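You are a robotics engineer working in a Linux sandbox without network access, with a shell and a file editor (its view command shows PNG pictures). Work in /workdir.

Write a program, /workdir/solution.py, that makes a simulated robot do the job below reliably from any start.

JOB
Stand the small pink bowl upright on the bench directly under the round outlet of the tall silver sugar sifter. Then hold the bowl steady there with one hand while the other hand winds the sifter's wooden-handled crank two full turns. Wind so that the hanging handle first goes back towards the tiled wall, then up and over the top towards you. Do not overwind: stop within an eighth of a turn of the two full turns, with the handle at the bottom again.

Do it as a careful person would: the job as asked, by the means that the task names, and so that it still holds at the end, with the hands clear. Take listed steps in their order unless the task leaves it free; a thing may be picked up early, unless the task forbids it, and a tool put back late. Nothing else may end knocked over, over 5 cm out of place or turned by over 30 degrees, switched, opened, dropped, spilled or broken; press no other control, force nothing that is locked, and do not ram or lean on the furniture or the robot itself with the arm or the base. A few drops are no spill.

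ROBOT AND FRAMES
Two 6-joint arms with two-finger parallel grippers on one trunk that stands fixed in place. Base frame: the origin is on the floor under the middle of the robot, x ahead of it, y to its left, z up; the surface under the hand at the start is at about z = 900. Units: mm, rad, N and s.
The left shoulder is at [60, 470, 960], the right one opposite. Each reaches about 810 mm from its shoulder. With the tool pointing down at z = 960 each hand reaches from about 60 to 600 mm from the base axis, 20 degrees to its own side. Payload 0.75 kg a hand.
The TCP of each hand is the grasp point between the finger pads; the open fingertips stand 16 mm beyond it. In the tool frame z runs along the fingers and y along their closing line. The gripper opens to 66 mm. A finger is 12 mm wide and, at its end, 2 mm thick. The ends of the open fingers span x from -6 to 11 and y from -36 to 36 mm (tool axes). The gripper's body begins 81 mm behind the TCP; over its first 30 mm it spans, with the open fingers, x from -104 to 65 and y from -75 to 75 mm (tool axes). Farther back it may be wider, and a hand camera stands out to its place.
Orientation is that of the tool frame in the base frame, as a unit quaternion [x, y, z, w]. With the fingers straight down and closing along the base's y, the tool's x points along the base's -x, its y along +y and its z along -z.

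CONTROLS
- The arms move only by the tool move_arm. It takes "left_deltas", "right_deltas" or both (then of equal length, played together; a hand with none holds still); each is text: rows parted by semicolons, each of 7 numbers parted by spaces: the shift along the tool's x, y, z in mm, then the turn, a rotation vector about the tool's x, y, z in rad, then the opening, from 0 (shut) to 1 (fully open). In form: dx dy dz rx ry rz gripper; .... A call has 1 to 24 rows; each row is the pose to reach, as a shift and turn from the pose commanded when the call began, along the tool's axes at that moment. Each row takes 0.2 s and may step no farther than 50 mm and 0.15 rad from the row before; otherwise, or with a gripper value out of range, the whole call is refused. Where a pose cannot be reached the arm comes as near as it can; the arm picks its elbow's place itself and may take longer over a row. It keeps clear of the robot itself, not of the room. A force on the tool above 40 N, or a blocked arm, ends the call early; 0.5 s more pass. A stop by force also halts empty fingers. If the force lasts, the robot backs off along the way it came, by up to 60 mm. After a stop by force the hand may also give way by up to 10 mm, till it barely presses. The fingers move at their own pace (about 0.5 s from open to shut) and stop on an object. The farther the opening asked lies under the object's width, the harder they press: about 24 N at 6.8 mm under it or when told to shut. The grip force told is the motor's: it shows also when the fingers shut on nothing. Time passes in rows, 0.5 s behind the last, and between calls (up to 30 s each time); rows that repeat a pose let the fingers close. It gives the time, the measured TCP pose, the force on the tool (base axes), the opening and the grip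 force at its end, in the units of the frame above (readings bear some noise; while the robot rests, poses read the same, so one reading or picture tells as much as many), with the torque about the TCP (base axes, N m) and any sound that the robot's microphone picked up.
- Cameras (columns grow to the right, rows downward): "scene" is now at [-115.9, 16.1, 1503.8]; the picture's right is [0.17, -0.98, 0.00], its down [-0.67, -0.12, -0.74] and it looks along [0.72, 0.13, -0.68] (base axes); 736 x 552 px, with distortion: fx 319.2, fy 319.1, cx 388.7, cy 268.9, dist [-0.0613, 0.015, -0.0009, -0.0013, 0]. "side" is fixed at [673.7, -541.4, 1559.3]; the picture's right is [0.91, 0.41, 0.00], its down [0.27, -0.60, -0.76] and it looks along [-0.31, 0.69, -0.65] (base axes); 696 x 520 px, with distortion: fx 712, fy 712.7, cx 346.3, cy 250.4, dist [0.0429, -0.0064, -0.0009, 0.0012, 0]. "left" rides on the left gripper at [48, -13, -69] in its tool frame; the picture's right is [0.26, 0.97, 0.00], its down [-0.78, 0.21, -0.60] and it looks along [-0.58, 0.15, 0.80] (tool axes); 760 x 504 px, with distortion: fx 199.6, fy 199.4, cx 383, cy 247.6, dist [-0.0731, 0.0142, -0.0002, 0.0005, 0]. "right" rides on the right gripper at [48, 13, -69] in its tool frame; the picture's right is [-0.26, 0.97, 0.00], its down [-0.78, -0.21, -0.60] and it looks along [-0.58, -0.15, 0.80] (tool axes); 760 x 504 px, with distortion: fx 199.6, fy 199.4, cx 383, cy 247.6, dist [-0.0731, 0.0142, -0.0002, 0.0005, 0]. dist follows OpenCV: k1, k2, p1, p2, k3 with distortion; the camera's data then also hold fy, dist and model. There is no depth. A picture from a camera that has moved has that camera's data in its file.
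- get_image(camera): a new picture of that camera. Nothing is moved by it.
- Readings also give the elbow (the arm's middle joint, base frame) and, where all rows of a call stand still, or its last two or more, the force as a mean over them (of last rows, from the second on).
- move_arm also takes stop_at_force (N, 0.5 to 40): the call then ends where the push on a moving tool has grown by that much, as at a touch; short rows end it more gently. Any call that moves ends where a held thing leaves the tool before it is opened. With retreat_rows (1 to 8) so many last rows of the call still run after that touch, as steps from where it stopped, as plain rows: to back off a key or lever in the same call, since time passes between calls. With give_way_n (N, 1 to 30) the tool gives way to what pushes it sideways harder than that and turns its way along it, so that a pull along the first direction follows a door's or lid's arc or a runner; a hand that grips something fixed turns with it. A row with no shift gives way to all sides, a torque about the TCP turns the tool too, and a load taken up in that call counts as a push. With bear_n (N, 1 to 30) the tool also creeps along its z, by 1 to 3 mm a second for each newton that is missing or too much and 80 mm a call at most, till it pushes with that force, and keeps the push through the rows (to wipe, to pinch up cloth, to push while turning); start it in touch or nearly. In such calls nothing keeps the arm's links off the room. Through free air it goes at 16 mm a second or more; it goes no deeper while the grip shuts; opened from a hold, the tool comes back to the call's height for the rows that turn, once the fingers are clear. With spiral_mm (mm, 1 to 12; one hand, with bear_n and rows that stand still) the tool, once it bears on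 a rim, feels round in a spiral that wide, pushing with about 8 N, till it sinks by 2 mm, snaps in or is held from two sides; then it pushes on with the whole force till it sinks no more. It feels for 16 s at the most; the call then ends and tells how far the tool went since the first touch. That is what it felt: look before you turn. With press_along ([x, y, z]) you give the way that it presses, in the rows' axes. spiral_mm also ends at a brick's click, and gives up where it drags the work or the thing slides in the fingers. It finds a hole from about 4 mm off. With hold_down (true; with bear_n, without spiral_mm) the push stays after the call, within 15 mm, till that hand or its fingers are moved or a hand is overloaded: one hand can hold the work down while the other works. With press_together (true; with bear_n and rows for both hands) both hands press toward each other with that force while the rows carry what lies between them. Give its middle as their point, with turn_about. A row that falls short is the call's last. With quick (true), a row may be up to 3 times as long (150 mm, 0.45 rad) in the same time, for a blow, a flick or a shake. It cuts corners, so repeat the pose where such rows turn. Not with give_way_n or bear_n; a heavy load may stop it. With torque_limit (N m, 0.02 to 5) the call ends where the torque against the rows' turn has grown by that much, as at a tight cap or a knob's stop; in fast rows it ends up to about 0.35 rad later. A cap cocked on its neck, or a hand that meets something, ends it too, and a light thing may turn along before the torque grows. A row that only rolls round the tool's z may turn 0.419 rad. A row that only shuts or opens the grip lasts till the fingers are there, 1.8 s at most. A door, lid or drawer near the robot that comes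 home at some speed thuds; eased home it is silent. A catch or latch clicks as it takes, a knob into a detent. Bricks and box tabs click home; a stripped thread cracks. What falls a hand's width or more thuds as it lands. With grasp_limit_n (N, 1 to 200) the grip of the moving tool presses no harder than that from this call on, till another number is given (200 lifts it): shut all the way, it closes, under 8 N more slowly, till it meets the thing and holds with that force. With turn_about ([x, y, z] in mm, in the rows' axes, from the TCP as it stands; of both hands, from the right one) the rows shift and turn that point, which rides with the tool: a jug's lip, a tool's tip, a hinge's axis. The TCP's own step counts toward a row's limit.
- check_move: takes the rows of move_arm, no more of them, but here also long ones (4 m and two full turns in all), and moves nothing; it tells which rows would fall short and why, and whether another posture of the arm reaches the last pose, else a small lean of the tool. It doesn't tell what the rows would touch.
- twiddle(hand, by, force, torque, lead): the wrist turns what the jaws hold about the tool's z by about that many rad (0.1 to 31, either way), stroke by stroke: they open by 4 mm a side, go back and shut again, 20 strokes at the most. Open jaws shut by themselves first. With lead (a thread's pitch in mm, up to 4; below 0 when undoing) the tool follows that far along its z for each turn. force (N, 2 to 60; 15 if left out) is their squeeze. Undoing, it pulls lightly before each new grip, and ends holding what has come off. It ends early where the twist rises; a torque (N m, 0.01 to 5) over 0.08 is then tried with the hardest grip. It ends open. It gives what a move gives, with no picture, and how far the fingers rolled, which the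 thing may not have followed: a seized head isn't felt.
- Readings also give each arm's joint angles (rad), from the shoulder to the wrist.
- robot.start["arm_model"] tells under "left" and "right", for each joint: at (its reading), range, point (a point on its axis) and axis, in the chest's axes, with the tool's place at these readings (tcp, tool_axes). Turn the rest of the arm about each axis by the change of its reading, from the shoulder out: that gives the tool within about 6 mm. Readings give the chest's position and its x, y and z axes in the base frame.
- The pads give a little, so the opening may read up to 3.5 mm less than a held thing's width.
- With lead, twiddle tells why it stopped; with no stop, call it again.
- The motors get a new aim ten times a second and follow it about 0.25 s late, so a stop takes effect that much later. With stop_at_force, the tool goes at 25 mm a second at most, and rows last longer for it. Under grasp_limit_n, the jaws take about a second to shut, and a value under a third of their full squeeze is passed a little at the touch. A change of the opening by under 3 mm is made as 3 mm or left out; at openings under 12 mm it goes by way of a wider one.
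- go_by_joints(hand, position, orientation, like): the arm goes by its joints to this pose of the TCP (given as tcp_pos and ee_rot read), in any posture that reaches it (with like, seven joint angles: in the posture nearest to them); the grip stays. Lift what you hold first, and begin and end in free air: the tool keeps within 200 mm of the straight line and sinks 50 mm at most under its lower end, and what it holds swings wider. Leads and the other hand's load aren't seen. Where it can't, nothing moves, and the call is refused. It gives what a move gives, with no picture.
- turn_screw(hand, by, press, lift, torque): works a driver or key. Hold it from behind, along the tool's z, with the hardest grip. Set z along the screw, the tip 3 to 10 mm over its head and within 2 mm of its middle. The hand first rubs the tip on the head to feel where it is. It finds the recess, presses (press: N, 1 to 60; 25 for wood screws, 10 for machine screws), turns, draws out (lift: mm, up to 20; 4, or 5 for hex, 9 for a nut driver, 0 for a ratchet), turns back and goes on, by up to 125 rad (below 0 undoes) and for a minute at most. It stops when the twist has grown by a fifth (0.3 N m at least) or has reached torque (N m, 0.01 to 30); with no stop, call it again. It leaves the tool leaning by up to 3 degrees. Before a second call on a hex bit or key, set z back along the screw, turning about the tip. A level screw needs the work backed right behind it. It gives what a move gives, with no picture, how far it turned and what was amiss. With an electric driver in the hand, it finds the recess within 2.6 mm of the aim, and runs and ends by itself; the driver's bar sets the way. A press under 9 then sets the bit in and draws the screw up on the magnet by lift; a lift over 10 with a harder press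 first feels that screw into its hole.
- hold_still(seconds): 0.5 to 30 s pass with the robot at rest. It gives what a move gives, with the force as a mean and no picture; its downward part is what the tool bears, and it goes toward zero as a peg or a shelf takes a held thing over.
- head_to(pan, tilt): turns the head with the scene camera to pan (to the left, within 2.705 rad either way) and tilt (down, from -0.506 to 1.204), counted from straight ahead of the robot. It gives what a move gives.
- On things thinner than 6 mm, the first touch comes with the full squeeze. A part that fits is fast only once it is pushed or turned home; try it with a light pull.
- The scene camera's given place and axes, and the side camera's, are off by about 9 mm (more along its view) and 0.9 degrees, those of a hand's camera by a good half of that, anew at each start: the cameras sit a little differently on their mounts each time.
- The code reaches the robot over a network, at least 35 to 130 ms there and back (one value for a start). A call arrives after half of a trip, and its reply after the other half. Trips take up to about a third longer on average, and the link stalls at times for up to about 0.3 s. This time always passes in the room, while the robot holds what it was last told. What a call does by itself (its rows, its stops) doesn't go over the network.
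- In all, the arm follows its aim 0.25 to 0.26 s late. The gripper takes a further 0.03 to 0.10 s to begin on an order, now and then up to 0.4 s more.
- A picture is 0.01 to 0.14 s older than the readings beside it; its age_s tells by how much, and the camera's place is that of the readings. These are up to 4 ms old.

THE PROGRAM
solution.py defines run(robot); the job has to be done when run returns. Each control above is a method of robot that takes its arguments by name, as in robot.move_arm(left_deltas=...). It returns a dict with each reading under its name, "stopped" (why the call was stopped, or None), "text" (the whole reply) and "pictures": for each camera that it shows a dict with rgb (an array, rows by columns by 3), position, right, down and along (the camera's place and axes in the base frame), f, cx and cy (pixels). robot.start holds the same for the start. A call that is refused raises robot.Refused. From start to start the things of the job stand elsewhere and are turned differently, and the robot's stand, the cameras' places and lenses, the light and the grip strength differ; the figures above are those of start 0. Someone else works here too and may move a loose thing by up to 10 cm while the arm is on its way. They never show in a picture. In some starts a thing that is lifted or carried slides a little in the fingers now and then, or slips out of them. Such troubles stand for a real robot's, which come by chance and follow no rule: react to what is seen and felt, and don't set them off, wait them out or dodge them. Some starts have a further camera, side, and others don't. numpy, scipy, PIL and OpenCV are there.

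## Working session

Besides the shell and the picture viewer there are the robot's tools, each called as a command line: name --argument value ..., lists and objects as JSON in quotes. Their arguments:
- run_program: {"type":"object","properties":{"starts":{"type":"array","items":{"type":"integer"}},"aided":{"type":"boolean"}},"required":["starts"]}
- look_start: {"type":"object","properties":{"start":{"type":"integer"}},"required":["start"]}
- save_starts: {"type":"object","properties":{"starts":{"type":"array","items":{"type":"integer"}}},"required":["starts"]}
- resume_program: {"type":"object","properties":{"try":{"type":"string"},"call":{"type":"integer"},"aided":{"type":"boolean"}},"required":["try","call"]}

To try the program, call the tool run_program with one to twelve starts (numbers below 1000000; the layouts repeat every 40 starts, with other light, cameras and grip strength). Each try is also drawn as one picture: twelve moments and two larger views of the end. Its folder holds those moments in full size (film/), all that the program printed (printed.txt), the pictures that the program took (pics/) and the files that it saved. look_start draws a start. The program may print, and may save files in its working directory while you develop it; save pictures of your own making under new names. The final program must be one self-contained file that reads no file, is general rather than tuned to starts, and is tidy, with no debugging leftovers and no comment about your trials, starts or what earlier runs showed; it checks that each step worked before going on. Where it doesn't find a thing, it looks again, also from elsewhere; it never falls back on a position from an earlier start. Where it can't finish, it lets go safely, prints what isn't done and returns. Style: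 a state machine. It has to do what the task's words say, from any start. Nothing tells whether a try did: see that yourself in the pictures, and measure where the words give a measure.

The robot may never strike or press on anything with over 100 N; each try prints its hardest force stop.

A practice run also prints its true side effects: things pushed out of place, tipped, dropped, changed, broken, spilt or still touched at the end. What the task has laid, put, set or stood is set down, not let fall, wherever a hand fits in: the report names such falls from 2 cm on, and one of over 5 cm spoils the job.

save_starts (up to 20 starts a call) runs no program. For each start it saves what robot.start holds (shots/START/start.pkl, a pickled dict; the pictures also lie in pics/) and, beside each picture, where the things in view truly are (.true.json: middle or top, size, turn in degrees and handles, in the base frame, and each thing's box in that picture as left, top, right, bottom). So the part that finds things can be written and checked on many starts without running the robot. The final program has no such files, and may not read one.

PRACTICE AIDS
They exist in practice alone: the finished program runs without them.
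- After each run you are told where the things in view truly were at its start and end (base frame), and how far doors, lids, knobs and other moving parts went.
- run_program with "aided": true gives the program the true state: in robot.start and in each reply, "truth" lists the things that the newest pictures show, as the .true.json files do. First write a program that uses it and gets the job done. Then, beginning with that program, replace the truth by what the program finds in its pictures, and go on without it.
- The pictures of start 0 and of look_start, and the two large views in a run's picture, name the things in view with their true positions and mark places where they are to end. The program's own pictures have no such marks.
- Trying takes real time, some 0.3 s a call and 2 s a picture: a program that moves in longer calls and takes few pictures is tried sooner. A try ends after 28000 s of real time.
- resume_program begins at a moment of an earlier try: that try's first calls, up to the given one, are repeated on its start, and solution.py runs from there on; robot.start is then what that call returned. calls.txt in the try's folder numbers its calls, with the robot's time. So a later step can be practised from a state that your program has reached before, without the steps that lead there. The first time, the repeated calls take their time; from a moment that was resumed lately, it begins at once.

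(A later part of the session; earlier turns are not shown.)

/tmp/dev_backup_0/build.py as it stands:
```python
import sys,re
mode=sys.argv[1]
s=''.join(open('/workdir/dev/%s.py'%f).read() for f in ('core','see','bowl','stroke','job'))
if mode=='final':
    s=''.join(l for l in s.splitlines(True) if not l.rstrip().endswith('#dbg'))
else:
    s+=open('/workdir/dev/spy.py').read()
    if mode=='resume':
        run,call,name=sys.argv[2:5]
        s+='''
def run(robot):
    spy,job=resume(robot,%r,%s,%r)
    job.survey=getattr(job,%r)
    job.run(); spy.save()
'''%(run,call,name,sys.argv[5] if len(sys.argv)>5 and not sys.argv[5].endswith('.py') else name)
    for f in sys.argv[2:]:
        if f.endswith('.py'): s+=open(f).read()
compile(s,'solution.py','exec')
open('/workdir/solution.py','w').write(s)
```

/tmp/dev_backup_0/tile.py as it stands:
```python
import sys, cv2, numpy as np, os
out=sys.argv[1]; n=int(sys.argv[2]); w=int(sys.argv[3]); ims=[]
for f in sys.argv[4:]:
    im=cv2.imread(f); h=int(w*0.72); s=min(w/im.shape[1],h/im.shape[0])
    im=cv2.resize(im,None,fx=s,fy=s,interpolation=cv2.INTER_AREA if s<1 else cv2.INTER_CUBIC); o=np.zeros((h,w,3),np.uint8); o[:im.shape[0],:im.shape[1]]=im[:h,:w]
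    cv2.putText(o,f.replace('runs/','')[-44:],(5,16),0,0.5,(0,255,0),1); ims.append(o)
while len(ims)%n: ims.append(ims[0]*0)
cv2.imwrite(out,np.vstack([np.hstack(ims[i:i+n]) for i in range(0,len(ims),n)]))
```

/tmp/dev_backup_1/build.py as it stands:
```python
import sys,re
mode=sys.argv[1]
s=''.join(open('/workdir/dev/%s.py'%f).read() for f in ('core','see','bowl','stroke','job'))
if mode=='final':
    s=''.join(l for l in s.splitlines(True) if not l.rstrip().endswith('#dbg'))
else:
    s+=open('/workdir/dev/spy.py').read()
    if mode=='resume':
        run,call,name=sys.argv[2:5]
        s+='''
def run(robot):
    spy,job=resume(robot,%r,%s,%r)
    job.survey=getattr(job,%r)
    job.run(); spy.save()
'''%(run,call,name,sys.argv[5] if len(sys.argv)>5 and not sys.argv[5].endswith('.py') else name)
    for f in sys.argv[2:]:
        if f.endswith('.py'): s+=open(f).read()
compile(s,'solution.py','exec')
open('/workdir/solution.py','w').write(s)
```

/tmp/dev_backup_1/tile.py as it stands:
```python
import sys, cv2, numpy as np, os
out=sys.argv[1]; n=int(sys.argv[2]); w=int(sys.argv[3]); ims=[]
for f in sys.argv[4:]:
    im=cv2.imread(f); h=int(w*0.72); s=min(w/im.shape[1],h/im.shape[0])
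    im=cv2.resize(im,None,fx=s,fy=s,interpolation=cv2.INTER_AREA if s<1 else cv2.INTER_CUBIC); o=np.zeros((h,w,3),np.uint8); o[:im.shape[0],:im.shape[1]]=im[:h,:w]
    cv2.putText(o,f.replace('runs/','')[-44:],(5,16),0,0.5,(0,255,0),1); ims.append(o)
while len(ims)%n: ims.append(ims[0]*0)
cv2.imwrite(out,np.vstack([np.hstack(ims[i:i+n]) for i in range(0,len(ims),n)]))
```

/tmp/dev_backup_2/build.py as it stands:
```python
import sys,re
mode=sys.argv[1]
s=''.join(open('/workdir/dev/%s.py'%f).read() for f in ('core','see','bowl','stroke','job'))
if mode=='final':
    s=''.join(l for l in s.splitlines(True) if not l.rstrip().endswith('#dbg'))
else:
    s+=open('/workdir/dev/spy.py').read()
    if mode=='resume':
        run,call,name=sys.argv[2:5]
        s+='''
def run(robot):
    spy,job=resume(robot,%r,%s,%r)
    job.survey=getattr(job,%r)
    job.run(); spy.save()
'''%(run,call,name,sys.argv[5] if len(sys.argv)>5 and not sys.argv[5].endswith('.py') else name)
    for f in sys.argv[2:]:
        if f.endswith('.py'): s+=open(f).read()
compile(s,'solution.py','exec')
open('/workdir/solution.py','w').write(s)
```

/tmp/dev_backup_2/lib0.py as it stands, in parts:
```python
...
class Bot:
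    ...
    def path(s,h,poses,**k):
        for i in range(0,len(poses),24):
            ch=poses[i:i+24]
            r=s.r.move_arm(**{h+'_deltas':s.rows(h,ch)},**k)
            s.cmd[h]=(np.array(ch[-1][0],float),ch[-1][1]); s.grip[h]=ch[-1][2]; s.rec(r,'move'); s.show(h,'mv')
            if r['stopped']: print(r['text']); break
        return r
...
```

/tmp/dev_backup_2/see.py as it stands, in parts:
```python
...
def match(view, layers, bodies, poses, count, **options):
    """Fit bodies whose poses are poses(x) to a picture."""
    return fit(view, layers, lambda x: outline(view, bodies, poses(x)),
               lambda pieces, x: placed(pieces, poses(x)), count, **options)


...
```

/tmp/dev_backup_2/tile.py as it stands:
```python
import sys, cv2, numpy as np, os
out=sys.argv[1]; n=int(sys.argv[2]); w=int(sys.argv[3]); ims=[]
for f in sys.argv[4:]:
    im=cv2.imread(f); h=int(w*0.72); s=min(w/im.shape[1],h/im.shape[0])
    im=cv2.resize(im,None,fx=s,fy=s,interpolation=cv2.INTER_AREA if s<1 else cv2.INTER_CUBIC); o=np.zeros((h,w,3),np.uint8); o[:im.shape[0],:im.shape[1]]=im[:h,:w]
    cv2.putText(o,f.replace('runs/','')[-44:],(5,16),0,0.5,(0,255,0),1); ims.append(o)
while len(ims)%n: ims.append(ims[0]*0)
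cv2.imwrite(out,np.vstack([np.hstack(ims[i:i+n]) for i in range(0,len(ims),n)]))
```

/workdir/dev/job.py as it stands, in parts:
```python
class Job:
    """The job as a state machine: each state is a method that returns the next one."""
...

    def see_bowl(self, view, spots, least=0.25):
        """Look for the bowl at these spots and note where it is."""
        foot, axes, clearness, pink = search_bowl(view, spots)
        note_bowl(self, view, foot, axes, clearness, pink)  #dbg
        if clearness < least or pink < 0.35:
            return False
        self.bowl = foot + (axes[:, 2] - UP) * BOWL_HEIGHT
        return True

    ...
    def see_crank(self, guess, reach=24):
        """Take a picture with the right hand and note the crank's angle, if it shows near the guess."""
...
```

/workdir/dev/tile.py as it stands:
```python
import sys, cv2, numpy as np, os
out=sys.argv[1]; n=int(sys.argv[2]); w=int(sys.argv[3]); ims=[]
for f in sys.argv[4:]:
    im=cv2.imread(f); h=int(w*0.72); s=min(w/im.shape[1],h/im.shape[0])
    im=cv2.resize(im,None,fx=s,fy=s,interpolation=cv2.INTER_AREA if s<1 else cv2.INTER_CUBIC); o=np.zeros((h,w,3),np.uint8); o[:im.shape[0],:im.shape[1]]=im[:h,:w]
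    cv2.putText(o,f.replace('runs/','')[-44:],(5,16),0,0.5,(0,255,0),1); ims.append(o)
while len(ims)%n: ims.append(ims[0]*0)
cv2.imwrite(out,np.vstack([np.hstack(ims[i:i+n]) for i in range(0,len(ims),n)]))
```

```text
truly, parts that move: sugar sifter crank turns from 0 (shut) to 360 (open) degrees: 0 at the start, -5.7 to 719.4 on the way, 719.4 at the end; poppy seed mill crank turns from 0 (shut) to 360 (open) degrees: 0 at the start, 0 to 0 on the way, 0 at the end; nozzle drawer slides from 0 (shut) to 370 (open) mm: 0 at the start, 0 to 0 on the way, 0 at the end
4 (true 534.1)
       phase 174 lag -1 open 31 gap 30.4 | handle y -125 side -3.8 depth -1.4 | f [-2. -3. -1.] q [ 60. 113.  36. -27. -68. 144.]
  233 r z [1. 1. 1.] [-0.1  0.1  0.3] clear 0.47 n 371 spot [-1. -0.  2.] angle 550 score 0.38 (true 550.3)
       phase 192 lag 2 open 31 gap 30.7 | handle y -122 side -4.4 depth -2.6 | f [-16. -17.  -0.] q [ 60. 115.  37. -34. -86. 136.]
== leave_handle  call 233 t=250
== find_crank  call 237 t=255
  238 r z [1. 0. 3.] [-0.2  0.1  0.3] clear 0.61 n 226 spot [-1.  0.  2.] angle 550 score 0.48 (true 550.4)
overlap -3.3
== take_handle  call 244 t=263
  246 r z [ 1.  1. -3.] [-0.3  0.   0.3] clear 0.49 n 811 spot [-1. -0.  2.] angle 551 score 0.43 (true 550.4)
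  252 r z [-1. -1.  1.] [-1.   0.6  0.6] clear 0.46 n 766 spot [-0. -0.  2.] angle 570 score 0.40 (true 567.8)
       phase -140 lag 11 open 31 gap 32.7 | handle y -80 side 3.7 depth -27.2 | f [4. 2. 0.] q [ 66.  80.  35.  44.  78. 173.]
  255 r z [-1. -0.  2.] [-0.3  0.4  0.2] clear 0.38 n 601 spot [-0. -1.  2.] angle 613 score 0.36 (true 610.7)
       phase -110 lag -3 open 31 gap 32.3 | handle y -85 side 1.8 depth -10.1 | f [-2. -1.  3.] q [ 68.  82.  36.  46.  98. 196.]
  259 r z [-2. -3.  3.] [-1.1  0.3  0.3] clear 0.30 n 683 spot [-0. -1.  2.] angle None (true 647.4)
       phase -81 lag -5 open 0 gap 23.8 | handle y -103 side 3.7 depth 7.5 | f [1. 2. 1.] q [ 66.  87.  39.  46. 104. 206.]
  263 r z [-1. -0. -2.] [-0.3 -0.7 -0.1] clear 0.42 n 629 spot [-0. -1.  2.] angle 667 score 0.39 (true 667.8)
       phase -52 lag 1 open 0 gap 23.8 | handle y -94 side 0.3 depth -4.5 | f [-2.  3.  6.] q [ 65.  93.  36.  46. 102. 205.]
  266 r z [ 0. -0. -1.] [-0.5 -0.3 -0.1] clear 0.40 n 597 spot [-0. -1.  2.] angle 694 score 0.37 (true 694.8)
       phase -23 lag 3 open 0 gap 23.8 | handle y -98 side -1.0 depth 0.7 | f [-24. -10.   0.] q [ 64.  99.  37.  46.  87. 191.]
  269 r z [ 1. -0. -0.] [ 0.5 -0.3  0.1] clear 0.49 n 478 spot [-1. -1.  2.] angle 718 score 0.40 (true 719.2)
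       phase 6 lag 8 open 0 gap 23.4 | handle y -100 side -1.3 depth 3.0 | f [-22.  -7.   0.] q [ 63. 104.  38.  42.  65. 174.]
== leave_handle  call 269 t=289
== find_crank  call 273 t=294
  274 r z [-0.  0. -1.] [ 0.3  0.2 -0.2] clear 0.54 n 508 spot [-0. -1.  2.] angle 719 score 0.45 (true 719.4)
== let_go  call 274 t=294
  290 l z [-0. -0. -1.] [ 0.2 -0.3 -0. ] clear 0.53 n 387 spot [-4.  3.  4.]
  290 bowl [640. 116. 931.] tilt 5 clear 0.64 pink 0.71 | tilt 0 err [-4.  1.  3.] | gap 30.0

start 26: the program ran to its end; ended at 278 s after 255 calls; force stops 0; side effects: none; picture: runs/024_start26/film.png
truly, at the start (base frame, mm): small bowl middle [545.0, 70.0, 928.0], turned 11.0 degrees; sugar sifter stand top [640.0, 120.0, 900.0], turned 180.0 degrees; sugar sifter crank middle [640.0, 35.0, 1033.0], turned to 0.0 degrees (shut 0.0, open 360.0); egg wash bowl middle [440.0, -100.0, 920.0], turned 180.0 degrees; plum pastry middle [419.0, 310.0, 915.0]; chilled pie in its tin middle [562.0, -100.0, 915.0], turned 180.0 degrees; poppy seed mill crank middle [640.0, 445.0, 1033.0], turned to 0.0 degrees (shut 0.0, open 360.0)
truly, at the end (base frame, mm): small bowl middle [642.0, 120.0, 928.0], turned 29.0 degrees; sugar sifter stand top [640.0, 120.0, 900.0], turned 180.0 degrees; sugar sifter crank middle [640.0, 35.0, 1033.0], turned to 720.1 degrees (shut 0.0, open 360.0); plum pastry middle [419.0, 310.0, 915.0]; poppy seed mill crank middle [640.0, 445.0, 1033.0], turned to 0.0 degrees (shut 0.0, open 360.0); rolling pin middle [580.0, -400.0, 928.0], turned -90.0 degrees; egg wash bowl middle [440.0, -100.0, 920.0], turned 180.0 degrees; chilled pie in its tin middle [562.0, -100.0, 915.0], turned 180.0 degrees; small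 steel bowl middle [640.0, 530.0, 930.0], turned 180.0 degrees; dough ball middle [760.0, -280.0, 919.0]; dough ball middle [760.0, -400.0, 920.0]; glazing brush middle [735.0, -110.0, 906.0], turned -90.0 degrees; nozzle drawer middle [431.0, -300.0, 697.0], slid to 0.0 (shut 0.0, open 370.0); baking tray middle [790.0, -400.0, 908.0], turned -90.0 degrees; dough ball middle [760.0, -520.0, 919.0]
truly, parts that move: sugar sifter crank turns from 0 (shut) to 360 (open) degrees: 0 at the start, 0 to 720.1 on the way, 720.1 at the end; poppy seed mill crank turns from 0 (shut) to 360 (open) degrees: 0 at the start, 0 to 0 on the way, 0 at the end; nozzle drawer slides from 0 (shut) to 370 (open) mm: 0 at the start, 0 to 0 on the way, 0 at the end
ore 0.46 (true 530.6)
       phase 174 lag 3 open 31 gap 32.0 | handle y -125 side -4.9 depth -5.2 | f [-19. -17.  -0.] q [ 61. 114.  35. -33. -63. 139.]
  198 r z [1. 1. 1.] [-0.8  0.2  0. ] clear 0.53 n 324 spot [ 5. -8.  0.] angle 549 score 0.37 (true 549.1)
       phase 192 lag 3 open 31 gap 32.0 | handle y -121 side -4.8 depth -6.2 | f [8. 2. 1.] q [ 61. 116.  37. -38. -83. 130.]
== leave_handle  call 198 t=212
== find_crank  call 202 t=217
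  203 r z [1. 1. 4.] [-0.9 -0.2 -0.3] clear 0.75 n 204 spot [ 6. -8.  0.] angle 548 score 0.51 (true 549.2)
overlap -3.8
== take_handle  call 209 t=225
  211 r z [1. 2. 0.] [ 1.  -0.   0.5] clear 0.47 n 780 spot [ 6. -8.  0.] angle 550 score 0.41 (true 549.2)
  217 r z [0. 0. 2.] [0.4 0.1 0.3] clear 0.39 n 589 spot [ 6. -8.  1.] angle 575 score 0.36 (true 573.5)
       phase -141 lag 4 open 31 gap 32.0 | handle y -93 side 1.3 depth -10.4 | f [17. 12.  6.] q [ 67.  81.  36.  40.  80. 164.]
  220 r z [0. 1. 3.] [ 0.6  0.1 -0.1] clear 0.39 n 598 spot [ 6. -8.  1.] angle 614 score 0.35 (true 611.5)
       phase -111 lag -5 open 31 gap 32.0 | handle y -90 side -0.3 depth -6.7 | f [3. 1. 5.] q [ 69.  83.  36.  41. 101. 188.]
  224 r z [-1.  0.  2.] [ 0.4  0.8 -0.4] clear 0.36 n 664 spot [ 6. -8.  2.] angle 646 score 0.32 (true 643.8)
       phase -82 lag -8 open 0 gap 23.6 | handle y -91 side -1.8 depth -9.6 | f [10.  8.  7.] q [ 68.  86.  38.  42. 107. 198.]
  227 r z [ 0. -0. -2.] [-0.   0.1 -0.2] clear 0.40 n 607 spot [ 6. -8.  2.] angle 667 score 0.38 (true 666.4)
       phase -53 lag 1 open 0 gap 24.0 | handle y -98 side -1.2 depth -1.6 | f [-13.  -5.   1.] q [ 66.  93.  36.  42. 104. 198.]
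  230 r z [ 2. -1. -2.] [ 0.2 -0.4 -0. ] clear 0.42 n 578 spot [ 6. -8.  2.] angle 695 score 0.38 (true 696.3)
       phase -23 lag 1 open 0 gap 23.6 | handle y -100 side -0.5 depth 2.1 | f [0. 5. 6.] q [ 65.  99.  37.  42.  88. 184.]
  233 r z [ 1. -1. -1.] [ 0.4 -0.2  0.4] clear 0.50 n 448 spot [ 6. -8.  1.] angle 719 score 0.40 (true 719.7)
       phase 6 lag 7 open 0 gap 23.2 | handle y -103 side -0.6 depth 6.0 | f [-25.  -9.   0.] q [ 64. 106.  34.  37.  68. 168.]
== leave_handle  call 233 t=251
== find_crank  call 237 t=256
  238 r z [ 0.  0. -2.] [0.7 0.  0.2] clear 0.56 n 474 spot [ 6. -8.  1.] angle 719 score 0.45 (true 720.1)
== let_go  call 238 t=256
  254 l z [ 1.  1. -0.] [ 0.3  0.1 -0.2] clear 0.59 n 465 spot [-3.  8. -2.]
  254 bowl [642. 128. 926.] tilt 4 clear 0.63 pink 0.82 | tilt 0 err [-0.  8. -2.] | gap 30.4
```

```bash
cd /workdir; cat > dev/st.py <<'E'
import sys,glob,re,os
short={'survey':'S','find_bowl':'FB','take_bowl':'TB','back_off':'BACK','carry_bowl':'C','check_bowl':'ck','hold_bowl':'H','face_crank':'F','find_crank':'fc','take_handle':'th','reseat':'rs','leave_handle':'lh','let_go':'END'}
for d in sorted(glob.glob('/workdir/runs/%s*'%sys.argv[1]),key=lambda d:int(d.split('start')[1])):
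    f=d+'/dev.txt' if os.path.exists(d+'/dev.txt') else d+'/printed.txt'
    out=[]
    for l in open(f):
        m=re.match(r'== (\w+)  call (\d+)',l)
        if m: out.append(short.get(m[1],m[1])+(m[2] if m[1] in('back_off','take_bowl','face_crank','leave_handle') else ''))
        elif 'STOP' in l: out.append('[STOP %s]'%l.split('hand):')[-1][:28].strip())
        elif 'REFUSED' in l or 'Not done' in l: out.append('[%s]'%l.strip()[:120])
    print(os.path.basename(d),' '.join(out))
E
python dev/st.py 024
cat >> dev/spy.py <<'E'
import builtins as _bi
def print(*a):
    with open('dev.txt','a') as f: _bi.print(*a,file=f)
    if str(a[0]).startswith('Not done'): _bi.print(*a)
E
grep -n "bowl \[" runs/024_start*/printed.txt | awk '{print $1,$0}' | python -c "
import sys,re
rows=[]
for l in sys.stdin:
    m=re.search(r'(start\d+).*?(\d+) bowl .*clear ([\d.]+) pink ([-\d.]+) \| tilt (\S+) err (.*?) \|',l)
    rows.append((float(m[3]),float(m[4]),m[1],m[2],m[5],m[6]))
for r in sorted(rows)[:8]: print(r)
print()
for r in sorted(rows,key=lambda r:r[1])[:8]: print(r)
print([r for r in rows if r[4] not in('0','None') and float(r[4])>4])
"
```

```text
024_start1 S FB TB20 C ck TB38 C ck H F63 fc th lh94 fc th lh145 fc th lh180 fc END
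024_start4 S FB TB22 C ck TB40 C ck H F60 fc th lh97 fc th lh149 fc th lh185 fc END
024_start6 S FB TB20 TB26 C ck TB47 C ck H F74 fc th lh106 fc th lh157 fc th rs lh200 fc END
024_start7 S FB TB20 C ck TB39 C ck H F62 fc th lh94 fc th lh145 fc th lh181 fc END
024_start13 S FB TB22 C ck TB45 C ck H F69 fc th lh103 fc th lh137 fc th rs lh172 fc th lh199 fc th lh233 fc th lh269 fc END
024_start15 S FB TB20 C ck TB41 C ck H F65 fc th lh99 fc th lh150 fc th lh186 fc END
024_start19 S FB TB22 TB28 TB30 C ck TB50 C ck H F74 fc th lh110 fc th rs lh142 fc th lh178 fc th rs [STOP the held thing left the too] lh213 fc th lh231 fc END
024_start21 S FB TB20 C ck TB43 C ck H F68 fc th lh100 fc th rs lh157 fc th rs lh200 fc END
024_start26 S FB TB22 C ck TB45 C ck H F67 fc th lh99 fc th lh132 fc th rs lh198 fc th lh233 fc END
024_start30 S FB TB20 TB26 C ck H F48 fc th lh85 fc th rs lh142 fc th lh177 fc END
024_start34 S FB TB21 C ck TB39 C [STOP the held thing left the too] BACK50 TB54 C ck H F77 fc th lh114 fc th lh165 fc th lh201 fc END
024_start39 S FB TB22 TB28 C ck TB53 C ck H F77 fc th lh112 fc th lh164 fc th lh200 fc END
(0.22, -0.02, 'start6', '20', '0', '[11. 17. 12.]')
(0.26, 0.13, 'start34', '21', '0', '[16. 47. -2.]')
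(0.27, 0.29, 'start7', '20', '0', '[21. 31. -7.]')
(0.3, 0.57, 'start34', '49', '9', '[ 6.  8. -1.]')
(0.3, 0.64, 'start34', '70', '9', '[10.  6. -5.]')
(0.3, 0.73, 'start34', '67', '9', '[10.  6. -7.]')
(0.31, 0.64, 'start34', '64', '9', '[ 5. 11. -2.]')
(0.32, 0.62, 'start19', '66', '6', '[-1. -9. -1.]')

(0.22, -0.02, 'start6', '20', '0', '[11. 17. 12.]')
(0.26, 0.13, 'start34', '21', '0', '[16. 47. -2.]')
(0.27, 0.29, 'start7', '20', '0', '[21. 31. -7.]')
(0.36, 0.54, 'start21', '59', '7', '[ -9. -17.  -8.]')
(0.37, 0.54, 'start21', '62', '7', '[ -9. -19. -10.]')
(0.35, 0.56, 'start6', '61', '7', '[-6. -5. -4.]')
(0.3, 0.57, 'start34', '49', '9', '[ 6.  8. -1.]')
(0.35, 0.57, 'start6', '59', '7', '[-8. -1.  1.]')
[(0.33, 0.6, 'start19', '61', '6', '[-5. -4.  1.]'), (0.32, 0.75, 'start19', '63', '6', '[-4. -4.  0.]'), (0.32, 0.62, 'start19', '66', '6', '[-1. -9. -1.]'), (0.34, 0.72, 'start19', '69', '6', '[-1. -8. -2.]'), (0.36, 0.61, 'start21', '55', '7', '[-17.  -9.  -3.]'), (0.34, 0.68, 'start21', '57', '7', '[-13. -10.  -5.]'), (0.36, 0.54, 'start21', '59', '7', '[ -9. -17.  -8.]'), (0.37, 0.54, 'start21', '62', '7', '[ -9. -19. -10.]'), (0.41, 0.78, 'start30', '38', '7', '[ 1.  7. -2.]'), (0.44, 0.72, 'start30', '40', '8', '[ 1.  6. -4.]'), (0.44, 0.77, 'start30', '42', '8', '[ 1.  6. -5.]'), (0.44, 0.68, 'start34', '30', '7', '[ 8.  9. -2.]'), (0.3, 0.57, 'start34', '49', '9', '[ 6.  8. -1.]'), (0.31, 0.64, 'start34', '64', '9', '[ 5. 11. -2.]'), (0.3, 0.73, 'start34', '67', '9', '[10.  6. -7.]'), (0.3, 0.64, 'start34', '70', '9', '[10.  6. -5.]'), (0.35, 0.64, 'start6', '57', '6', '[-8.  4.  3.]'), (0.35, 0.57, 'start6', '59', '7', '[-8. -1.  1.]'), (0.35, 0.56, 'start6', '61', '7', '[-6. -5. -4.]'), (0.34, 0.59, 'start6', '64', '7', '[-4. -9. -6.]'), (0.33, 0.59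, 'start6', '66', '7', '[-5. -9. -6.]')]
```

```bash
cd /workdir; grep -v " l z " runs/024_start34/printed.txt | sed -n 1,48p | cut -c1-170; echo; grep -v " l z " runs/024_start13/printed.txt | sed -n '/face_crank/,/leave_handle  call 199/p' | grep -v " r z " | cut -c1-150
```

```text
== survey  call 0 t=0
scene sifter [655.1  36.2 886.9] 0.4374552369117737
== find_bowl  call 16 t=18
  19 bowl [412.  -8. 926.] tilt 6 clear 0.57 pink 0.75 | tilt 0 err [ 1. 12. -2.] | gap 66.0
  21 bowl [427.  27. 926.] tilt 7 clear 0.26 pink 0.13 | tilt 0 err [16. 47. -2.] | gap 66.0
== take_bowl  call 21 t=24
dip 60 homing False
  23 bowl [422. -16. 921.] tilt 2 clear 0.70 pink 0.84 | tilt 0 err [11.  4. -7.] | gap 30.0
  25 bowl [420. -10. 925.] tilt 5 clear 0.64 pink 0.77 | tilt 0 err [ 9. 10. -3.] | gap 30.0
  27 bowl [421. -10. 926.] tilt 2 clear 0.56 pink 0.76 | tilt 0 err [10. 10. -2.] | gap 30.0
== carry_bowl  call 28 t=34
  30 bowl [426. -12. 929.] tilt 6 clear 0.44 pink 0.68 | tilt 7 err [ 8.  9. -2.] | gap 10.1
  32 bowl [511.   4. 928.] tilt 6 clear 0.45 pink 0.68 | tilt 4 err [ 7. 11. -2.] | gap 6.0
  34 bowl [522.  14. 928.] tilt 6 clear 0.45 pink 0.66 | tilt 4 err [ 7. 12. -2.] | gap 5.8
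== check_bowl  call 35 t=40
  37 bowl [524.  15. 926.] tilt 3 clear 0.57 pink 0.77 | tilt 0 err [ 8. 13. -2.] | gap 29.8
miss [121.7  19.6  -0. ]
== take_bowl  call 39 t=44
dip 36 homing True
  41 bowl [529.  13. 925.] tilt 1 clear 0.57 pink 0.82 | tilt 0 err [13. 11. -3.] | gap 29.8
  43 bowl [528.  13. 927.] tilt 5 clear 0.59 pink 0.74 | tilt 0 err [12. 11. -1.] | gap 29.8
  45 bowl [525.  15. 927.] tilt 3 clear 0.59 pink 0.63 | tilt 0 err [ 9. 13. -1.] | gap 29.8
== carry_bowl  call 47 t=54
  49 bowl [529.  15. 931.] tilt 8 clear 0.30 pink 0.57 | tilt 9 err [ 6.  8. -1.] | gap 6.5
   STOP call 50 stopped in row 7 (left hand): the held thing left the tool; the commanded pose is now the measured one
== back_off  call 50 t=60
  54 bowl [607.  30. 926.] tilt 6 clear 0.56 pink 0.68 | tilt 0 err [ 9. 13. -2.] | gap 30.0
== take_bowl  call 54 t=63
dip 36 homing True
  56 bowl [605.  29. 923.] tilt 1 clear 0.56 pink 0.84 | tilt 0 err [ 7. 12. -5.] | gap 30.0
  58 bowl [606.  30. 927.] tilt 4 clear 0.54 pink 0.76 | tilt 0 err [ 8. 13. -1.] | gap 30.0
  60 bowl [604.  31. 926.] tilt 2 clear 0.58 pink 0.67 | tilt 0 err [ 6. 14. -2.] | gap 30.0
== carry_bowl  call 62 t=74
  64 bowl [607.  32. 929.] tilt 5 clear 0.31 pink 0.64 | tilt 9 err [ 5. 11. -2.] | gap 7.2
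  67 bowl [656.  27. 927.] tilt 3 clear 0.30 pink 0.73 | tilt 9 err [10.  6. -7.] | gap 6.5
  70 bowl [647.  32. 932.] tilt 4 clear 0.30 pink 0.64 | tilt 9 err [10.  6. -5.] | gap 5.8
== check_bowl  call 71 t=84
  73 bowl [647.  41. 927.] tilt 2 clear 0.63 pink 0.75 | tilt 0 err [ 6. 15. -1.] | gap 29.8
miss [-1.7 -6.5  0. ]
== hold_bowl  call 73 t=85
  75 bowl [650.  30. 927.] tilt 2 clear 0.39 pink 0.71 | tilt 1 err [ 8. 12. -1.] | gap 3.4
miss [-4.5  4.   0. ]
  77 bowl [645.  32. 927.] tilt 3 clear 0.36 pink 0.68 | tilt 2 err [ 7. 10. -1.] | gap 3.4
miss [0.6 2.  0. ]
== face_crank  call 77 t=91
== find_crank  call 89 t=104
  90 r z [-0. -1.  0.] [ 0.5 -0.5 -0.1] clear 0.59 n 341 spot [-2.  7. -7.] angle -2 score 0.49 (true 0.0)
overlap 49.2

== face_crank  call 69 t=75
== find_crank  call 83 t=90
overlap -6.0
== take_handle  call 84 t=90
       phase 31 lag 18 open 0 gap 18.2 | handle y -120 side -2.4 depth 20.4 | f [-11.  -2.  -6.] q [ 63. 110.  37.  21.  40. 172.]
       phase 63 lag 21 open 31 gap 32.3 | handle y -135 side -7.5 depth 11.9 | f [21.  9. -7.] q [ 60. 113.  37.   6.  13. 167.]
       phase 82 lag 20 open 31 gap 34.0 | handle y -142 side -7.2 depth 4.1 | f [-27.  -7. -15.] q [ 58. 114.  38.   6.  -8. 152.]
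== leave_handle  call 103 t=114
== find_crank  call 107 t=118
overlap -2.0
== take_handle  call 108 t=118
       phase 83 lag 8 open 31 gap 30.4 | handle y -124 side -4.4 depth -14.0 | f [31. -4. -7.] q [ 60. 113.  33.  11.   2. 155.]
       phase 101 lag 1 open 31 gap 30.0 | handle y -121 side -3.0 depth -22.8 | f [-12.  -3.  -3.] q [ 60. 110.  36.  10. -11. 148.]
       phase 119 lag 2 open 31 gap 30.4 | handle y -122 side -4.5 depth -21.1 | f [-4. -4. -6.] q [ 60. 110.  36.   6. -22. 144.]
       phase 137 lag 2 open 31 gap 30.4 | handle y -120 side -4.7 depth -17.9 | f [-0. -1. -3.] q [ 61. 110.  36.   2. -34. 139.]
       phase 156 lag -2 open 31 gap 30.4 | handle y -125 side -4.4 depth -5.7 | f [-18. -14.  -3.] q [ 61. 111.  36. -11. -50. 141.]
       phase 174 lag 6 open 31 gap 30.4 | handle y -117 side -4.3 depth -14.0 | f [16. 10.  0.] q [ 60. 114.  37. -26. -68. 143.]
       phase 192 lag 2 open 31 gap 30.7 | handle y -120 side -4.4 depth -4.8 | f [ 2. -2.  0.] q [ 60. 115.  38. -33. -86. 135.]
== leave_handle  call 137 t=147
== find_crank  call 141 t=152
overlap -3.1
== take_handle  call 148 t=160
       phase -136 lag 8 open 31 gap 32.3 | handle y -84 side 3.7 depth -18.7 | f [16. 10.  5.] q [ 66.  81.  35.  46.  81. 175.]
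       phase -103 lag -2 open 31 gap 32.0 | handle y -93 side 1.6 depth -4.1 | f [5. 2. 6.] q [ 67.  82.  38.  46. 100. 200.]
       phase -70 lag -2 open 0 gap 23.8 | handle y -94 side -0.5 depth -6.2 | f [ 7.  7. 10.] q [ 66.  88.  37.  46. 105. 207.]
       phase -38 lag 4 open 0 gap 23.1 | handle y -102 side -0.6 depth 5.5 | f [-0.  4.  4.] q [ 64.  95.  39.  46.  94. 198.]
       phase -5 lag 10 open 0 gap 20.5 | handle y -111 side -1.3 depth 16.0 | f [-27. -12.  -9.] q [ 62. 103.  38.  44.  74. 179.]
== reseat  call 169 t=182
== leave_handle  call 172 t=188
== find_crank  call 176 t=192
overlap -2.8
== take_handle  call 177 t=192
       phase 16 lag 7 open 0 gap 23.1 | handle y -105 side -1.0 depth 3.3 | f [-20.  -5.  -5.] q [ 62. 107.  35.  36.  58. 172.]
       phase 45 lag 14 open 31 gap 32.0 | handle y -125 side -7.0 depth 8.9 | f [-3.  0. -4.] q [ 62. 110.  37.  12.  30. 173.]
       phase 64 lag 17 open 31 gap 33.3 | handle y -134 side -7.0 depth 5.4 | f [-28. -10. -14.] q [ 60. 111.  36.   8.  17. 166.]
       phase 82 lag 17 open 31 gap 31.4 | handle y -147 side -23.5 depth 3.4 | f [-1. -0. -5.] q [ 58. 111.  36.  -2.  -2. 165.]
== leave_handle  call 199 t=217
```

```bash
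cd /workdir; python dev/tile.py /tmp/t.png 3 600 runs/024_start34/ov_049.jpg runs/024_start34/ov_064.jpg runs/024_start34/ov_070.jpg runs/024_start6/ov_020.jpg runs/024_start21/ov_059.jpg runs/024_start7/ov_020.jpg
```

```text
(no output)
```

View /tmp/t.png

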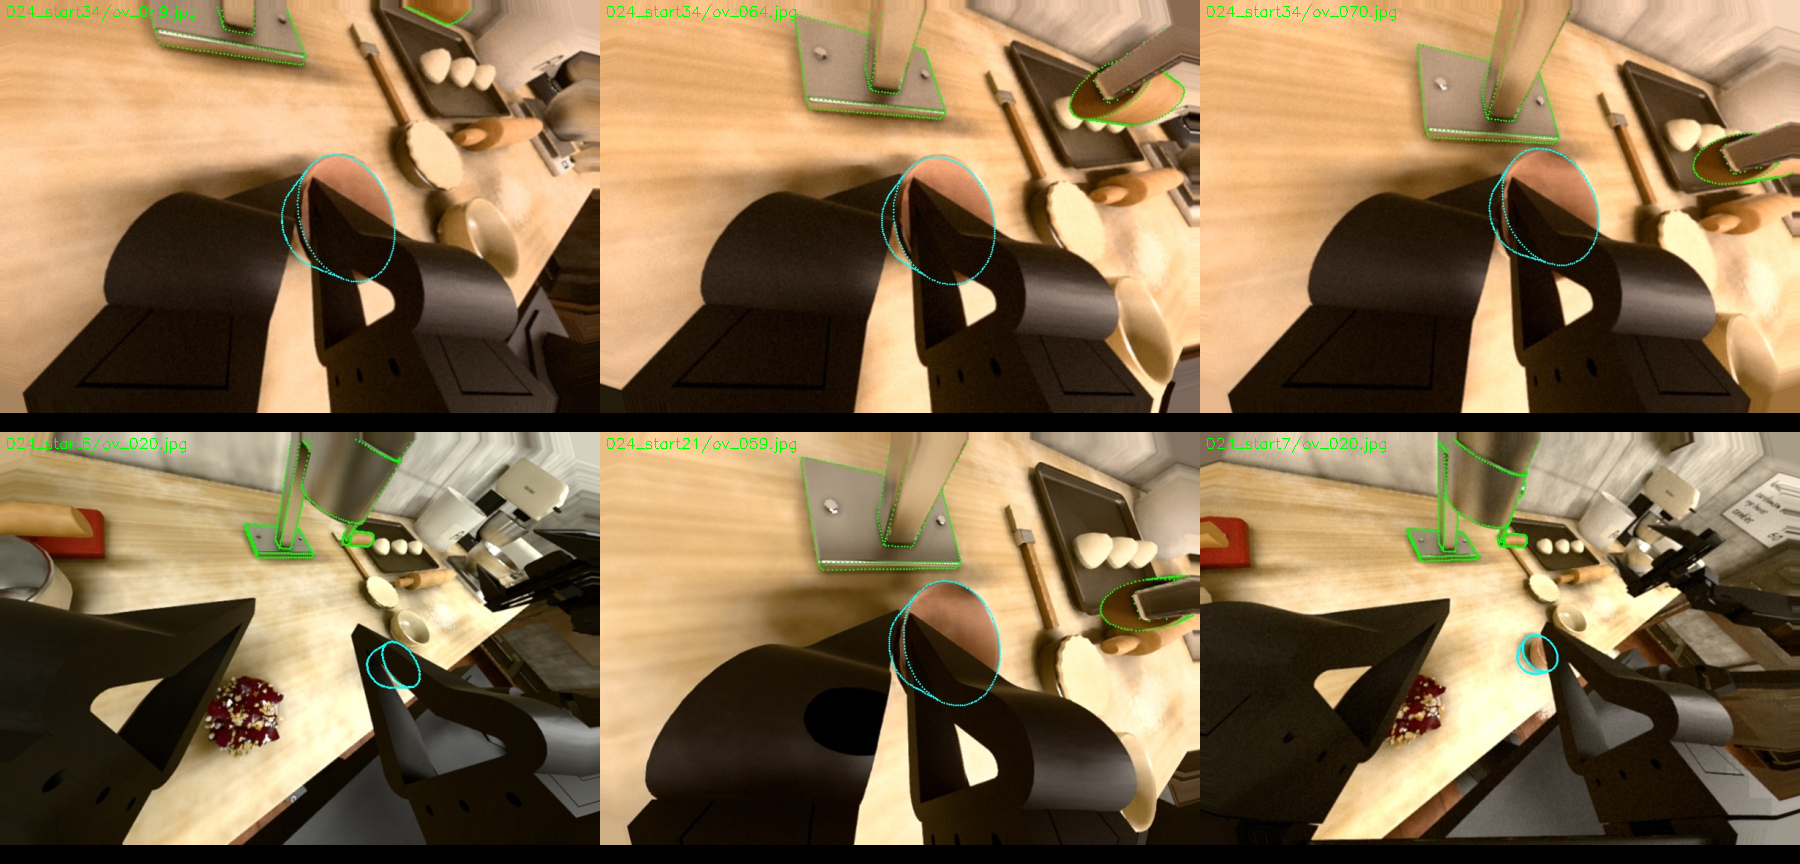

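```bash
cd /workdir; sed -i 's/def see_bowl(self, view, spots, least=0.25)/def see_bowl(self, view, spots, least=0.22)/' dev/job.py
cat > /tmp/x1.py <<'E'

_wind=Job.wind
def _fc(self):
    self.see_crank(self.angle,30); print('overlap',self.stroke.overlap,'far',self.stroke.far)
    if self.angle>40: return None
    return self.take_handle
def _w(self):
    self.stroke.TOP=74.0
    return _wind(self)
_fc.__name__='find_crank'; _w.__name__='wind'
Job.find_crank=_fc; Job.wind=_w
E
python dev/build.py dev /tmp/x1.py; tail -12 solution.py
```

```text
    if str(a[0]).startswith('Not done'): _bi.print(*a)

_wind=Job.wind
def _fc(self):
    self.see_crank(self.angle,30); print('overlap',self.stroke.overlap,'far',self.stroke.far)
    if self.angle>40: return None
    return self.take_handle
def _w(self):
    self.stroke.TOP=74.0
    return _wind(self)
_fc.__name__='find_crank'; _w.__name__='wind'
Job.find_crank=_fc; Job.wind=_w
```

run_program --starts '[3,23]' --aided true

```text
start 3: the program ran to its end; ended at 120 s after 101 calls; force stops 2, the hardest at 40 N; side effects: pink bowl is still touched; picture: runs/025_start3/film.png
truly, at the start (base frame, mm): small bowl middle [605.0, 58.0, 928.0], turned 4.0 degrees; sugar sifter stand top [690.0, 70.0, 900.0], turned -180.0 degrees; sugar sifter crank middle [690.0, -15.0, 1033.0], turned to 0.0 degrees (shut 0.0, open 360.0); egg wash bowl middle [490.0, -150.0, 920.0], turned 180.0 degrees; plum pastry middle [469.0, 260.0, 915.0]; chilled pie in its tin middle [612.0, -150.0, 915.0], turned 180.0 degrees
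truly, at the end (base frame, mm): small bowl middle [688.0, 72.0, 928.0], turned 6.0 degrees; sugar sifter stand top [690.0, 70.0, 900.0], turned -180.0 degrees; sugar sifter crank middle [733.0, -15.0, 1049.0], turned to 40.4 degrees (shut 0.0, open 360.0); glazing brush middle [785.0, -160.0, 906.0], turned -90.0 degrees; chilled pie in its tin middle [612.0, -150.0, 915.0], turned 180.0 degrees; dough ball middle [810.0, -330.0, 919.0]; plum pastry middle [469.0, 260.0, 915.0]; egg wash bowl middle [490.0, -150.0, 920.0], turned 180.0 degrees; poppy seed mill crank middle [690.0, 395.0, 1033.0], turned to 0.0 degrees (shut 0.0, open 360.0); dough ball middle [810.0, -450.0, 920.0]; small steel bowl middle [690.0, 480.0, 930.0], turned 180.0 degrees; rolling pin middle [630.0, -450.0, 928.0], turned -90.0 degrees; baking tray middle [840.0, -450.0, 908.0], turned -90.0 degrees
truly, parts that move: sugar sifter crank turns from 0 (shut) to 360 (open) degrees: 0 at the start, -5.9 to 40.4 on the way, 40.4 at the end; poppy seed mill crank turns from 0 (shut) to 360 (open) degrees: 0 at the start, 0 to 0 on the way, 0 at the end; nozzle drawer slides from 0 (shut) to 370 (open) mm: 0 at the start, 0 to 0 on the way, 0 at the end

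start 23: the program ran to its end; ended at 99 s after 86 calls; force stops 0; side effects: pink bowl is still touched; picture: runs/025_start23/film.png
truly, at the start (base frame, mm): small bowl middle [552.0, 70.0, 928.0], turned 147.0 degrees; sugar sifter stand top [690.0, 70.0, 900.0], turned 180.0 degrees; sugar sifter crank middle [690.0, -15.0, 1033.0], turned to 0.0 degrees (shut 0.0, open 360.0); plum pastry middle [469.0, 260.0, 915.0]; egg wash bowl middle [490.0, -150.0, 920.0], turned 180.0 degrees; chilled pie in its tin middle [612.0, -150.0, 915.0], turned 180.0 degrees
truly, at the end (base frame, mm): small bowl middle [690.0, 73.0, 929.0], turned 156.0 degrees; sugar sifter stand top [690.0, 70.0, 900.0], turned 180.0 degrees; sugar sifter crank middle [741.0, -15.0, 1057.0], turned to 50.2 degrees (shut 0.0, open 360.0); glazing brush middle [785.0, -160.0, 906.0], turned -90.0 degrees; chilled pie in its tin middle [612.0, -150.0, 915.0], turned 180.0 degrees; dough ball middle [810.0, -330.0, 919.0]; plum pastry middle [469.0, 260.0, 915.0]; poppy seed mill crank middle [690.0, 395.0, 1033.0], turned to 0.0 degrees (shut 0.0, open 360.0); egg wash bowl middle [490.0, -150.0, 920.0], turned 180.0 degrees; dough ball middle [810.0, -450.0, 920.0]; small steel bowl middle [690.0, 480.0, 930.0], turned 180.0 degrees; baking tray middle [840.0, -450.0, 908.0], turned -90.0 degrees; rolling pin middle [630.0, -450.0, 928.0], turned -90.0 degrees
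truly, parts that move: sugar sifter crank turns from 0 (shut) to 360 (open) degrees: 0 at the start, -1.6 to 50.2 on the way, 50.2 at the end; poppy seed mill crank turns from 0 (shut) to 360 (open) degrees: 0 at the start, 0 to 0 on the way, 0 at the end; nozzle drawer slides from 0 (shut) to 370 (open) mm: 0 at the start, 0 to 0 on the way, 0 at the end
```

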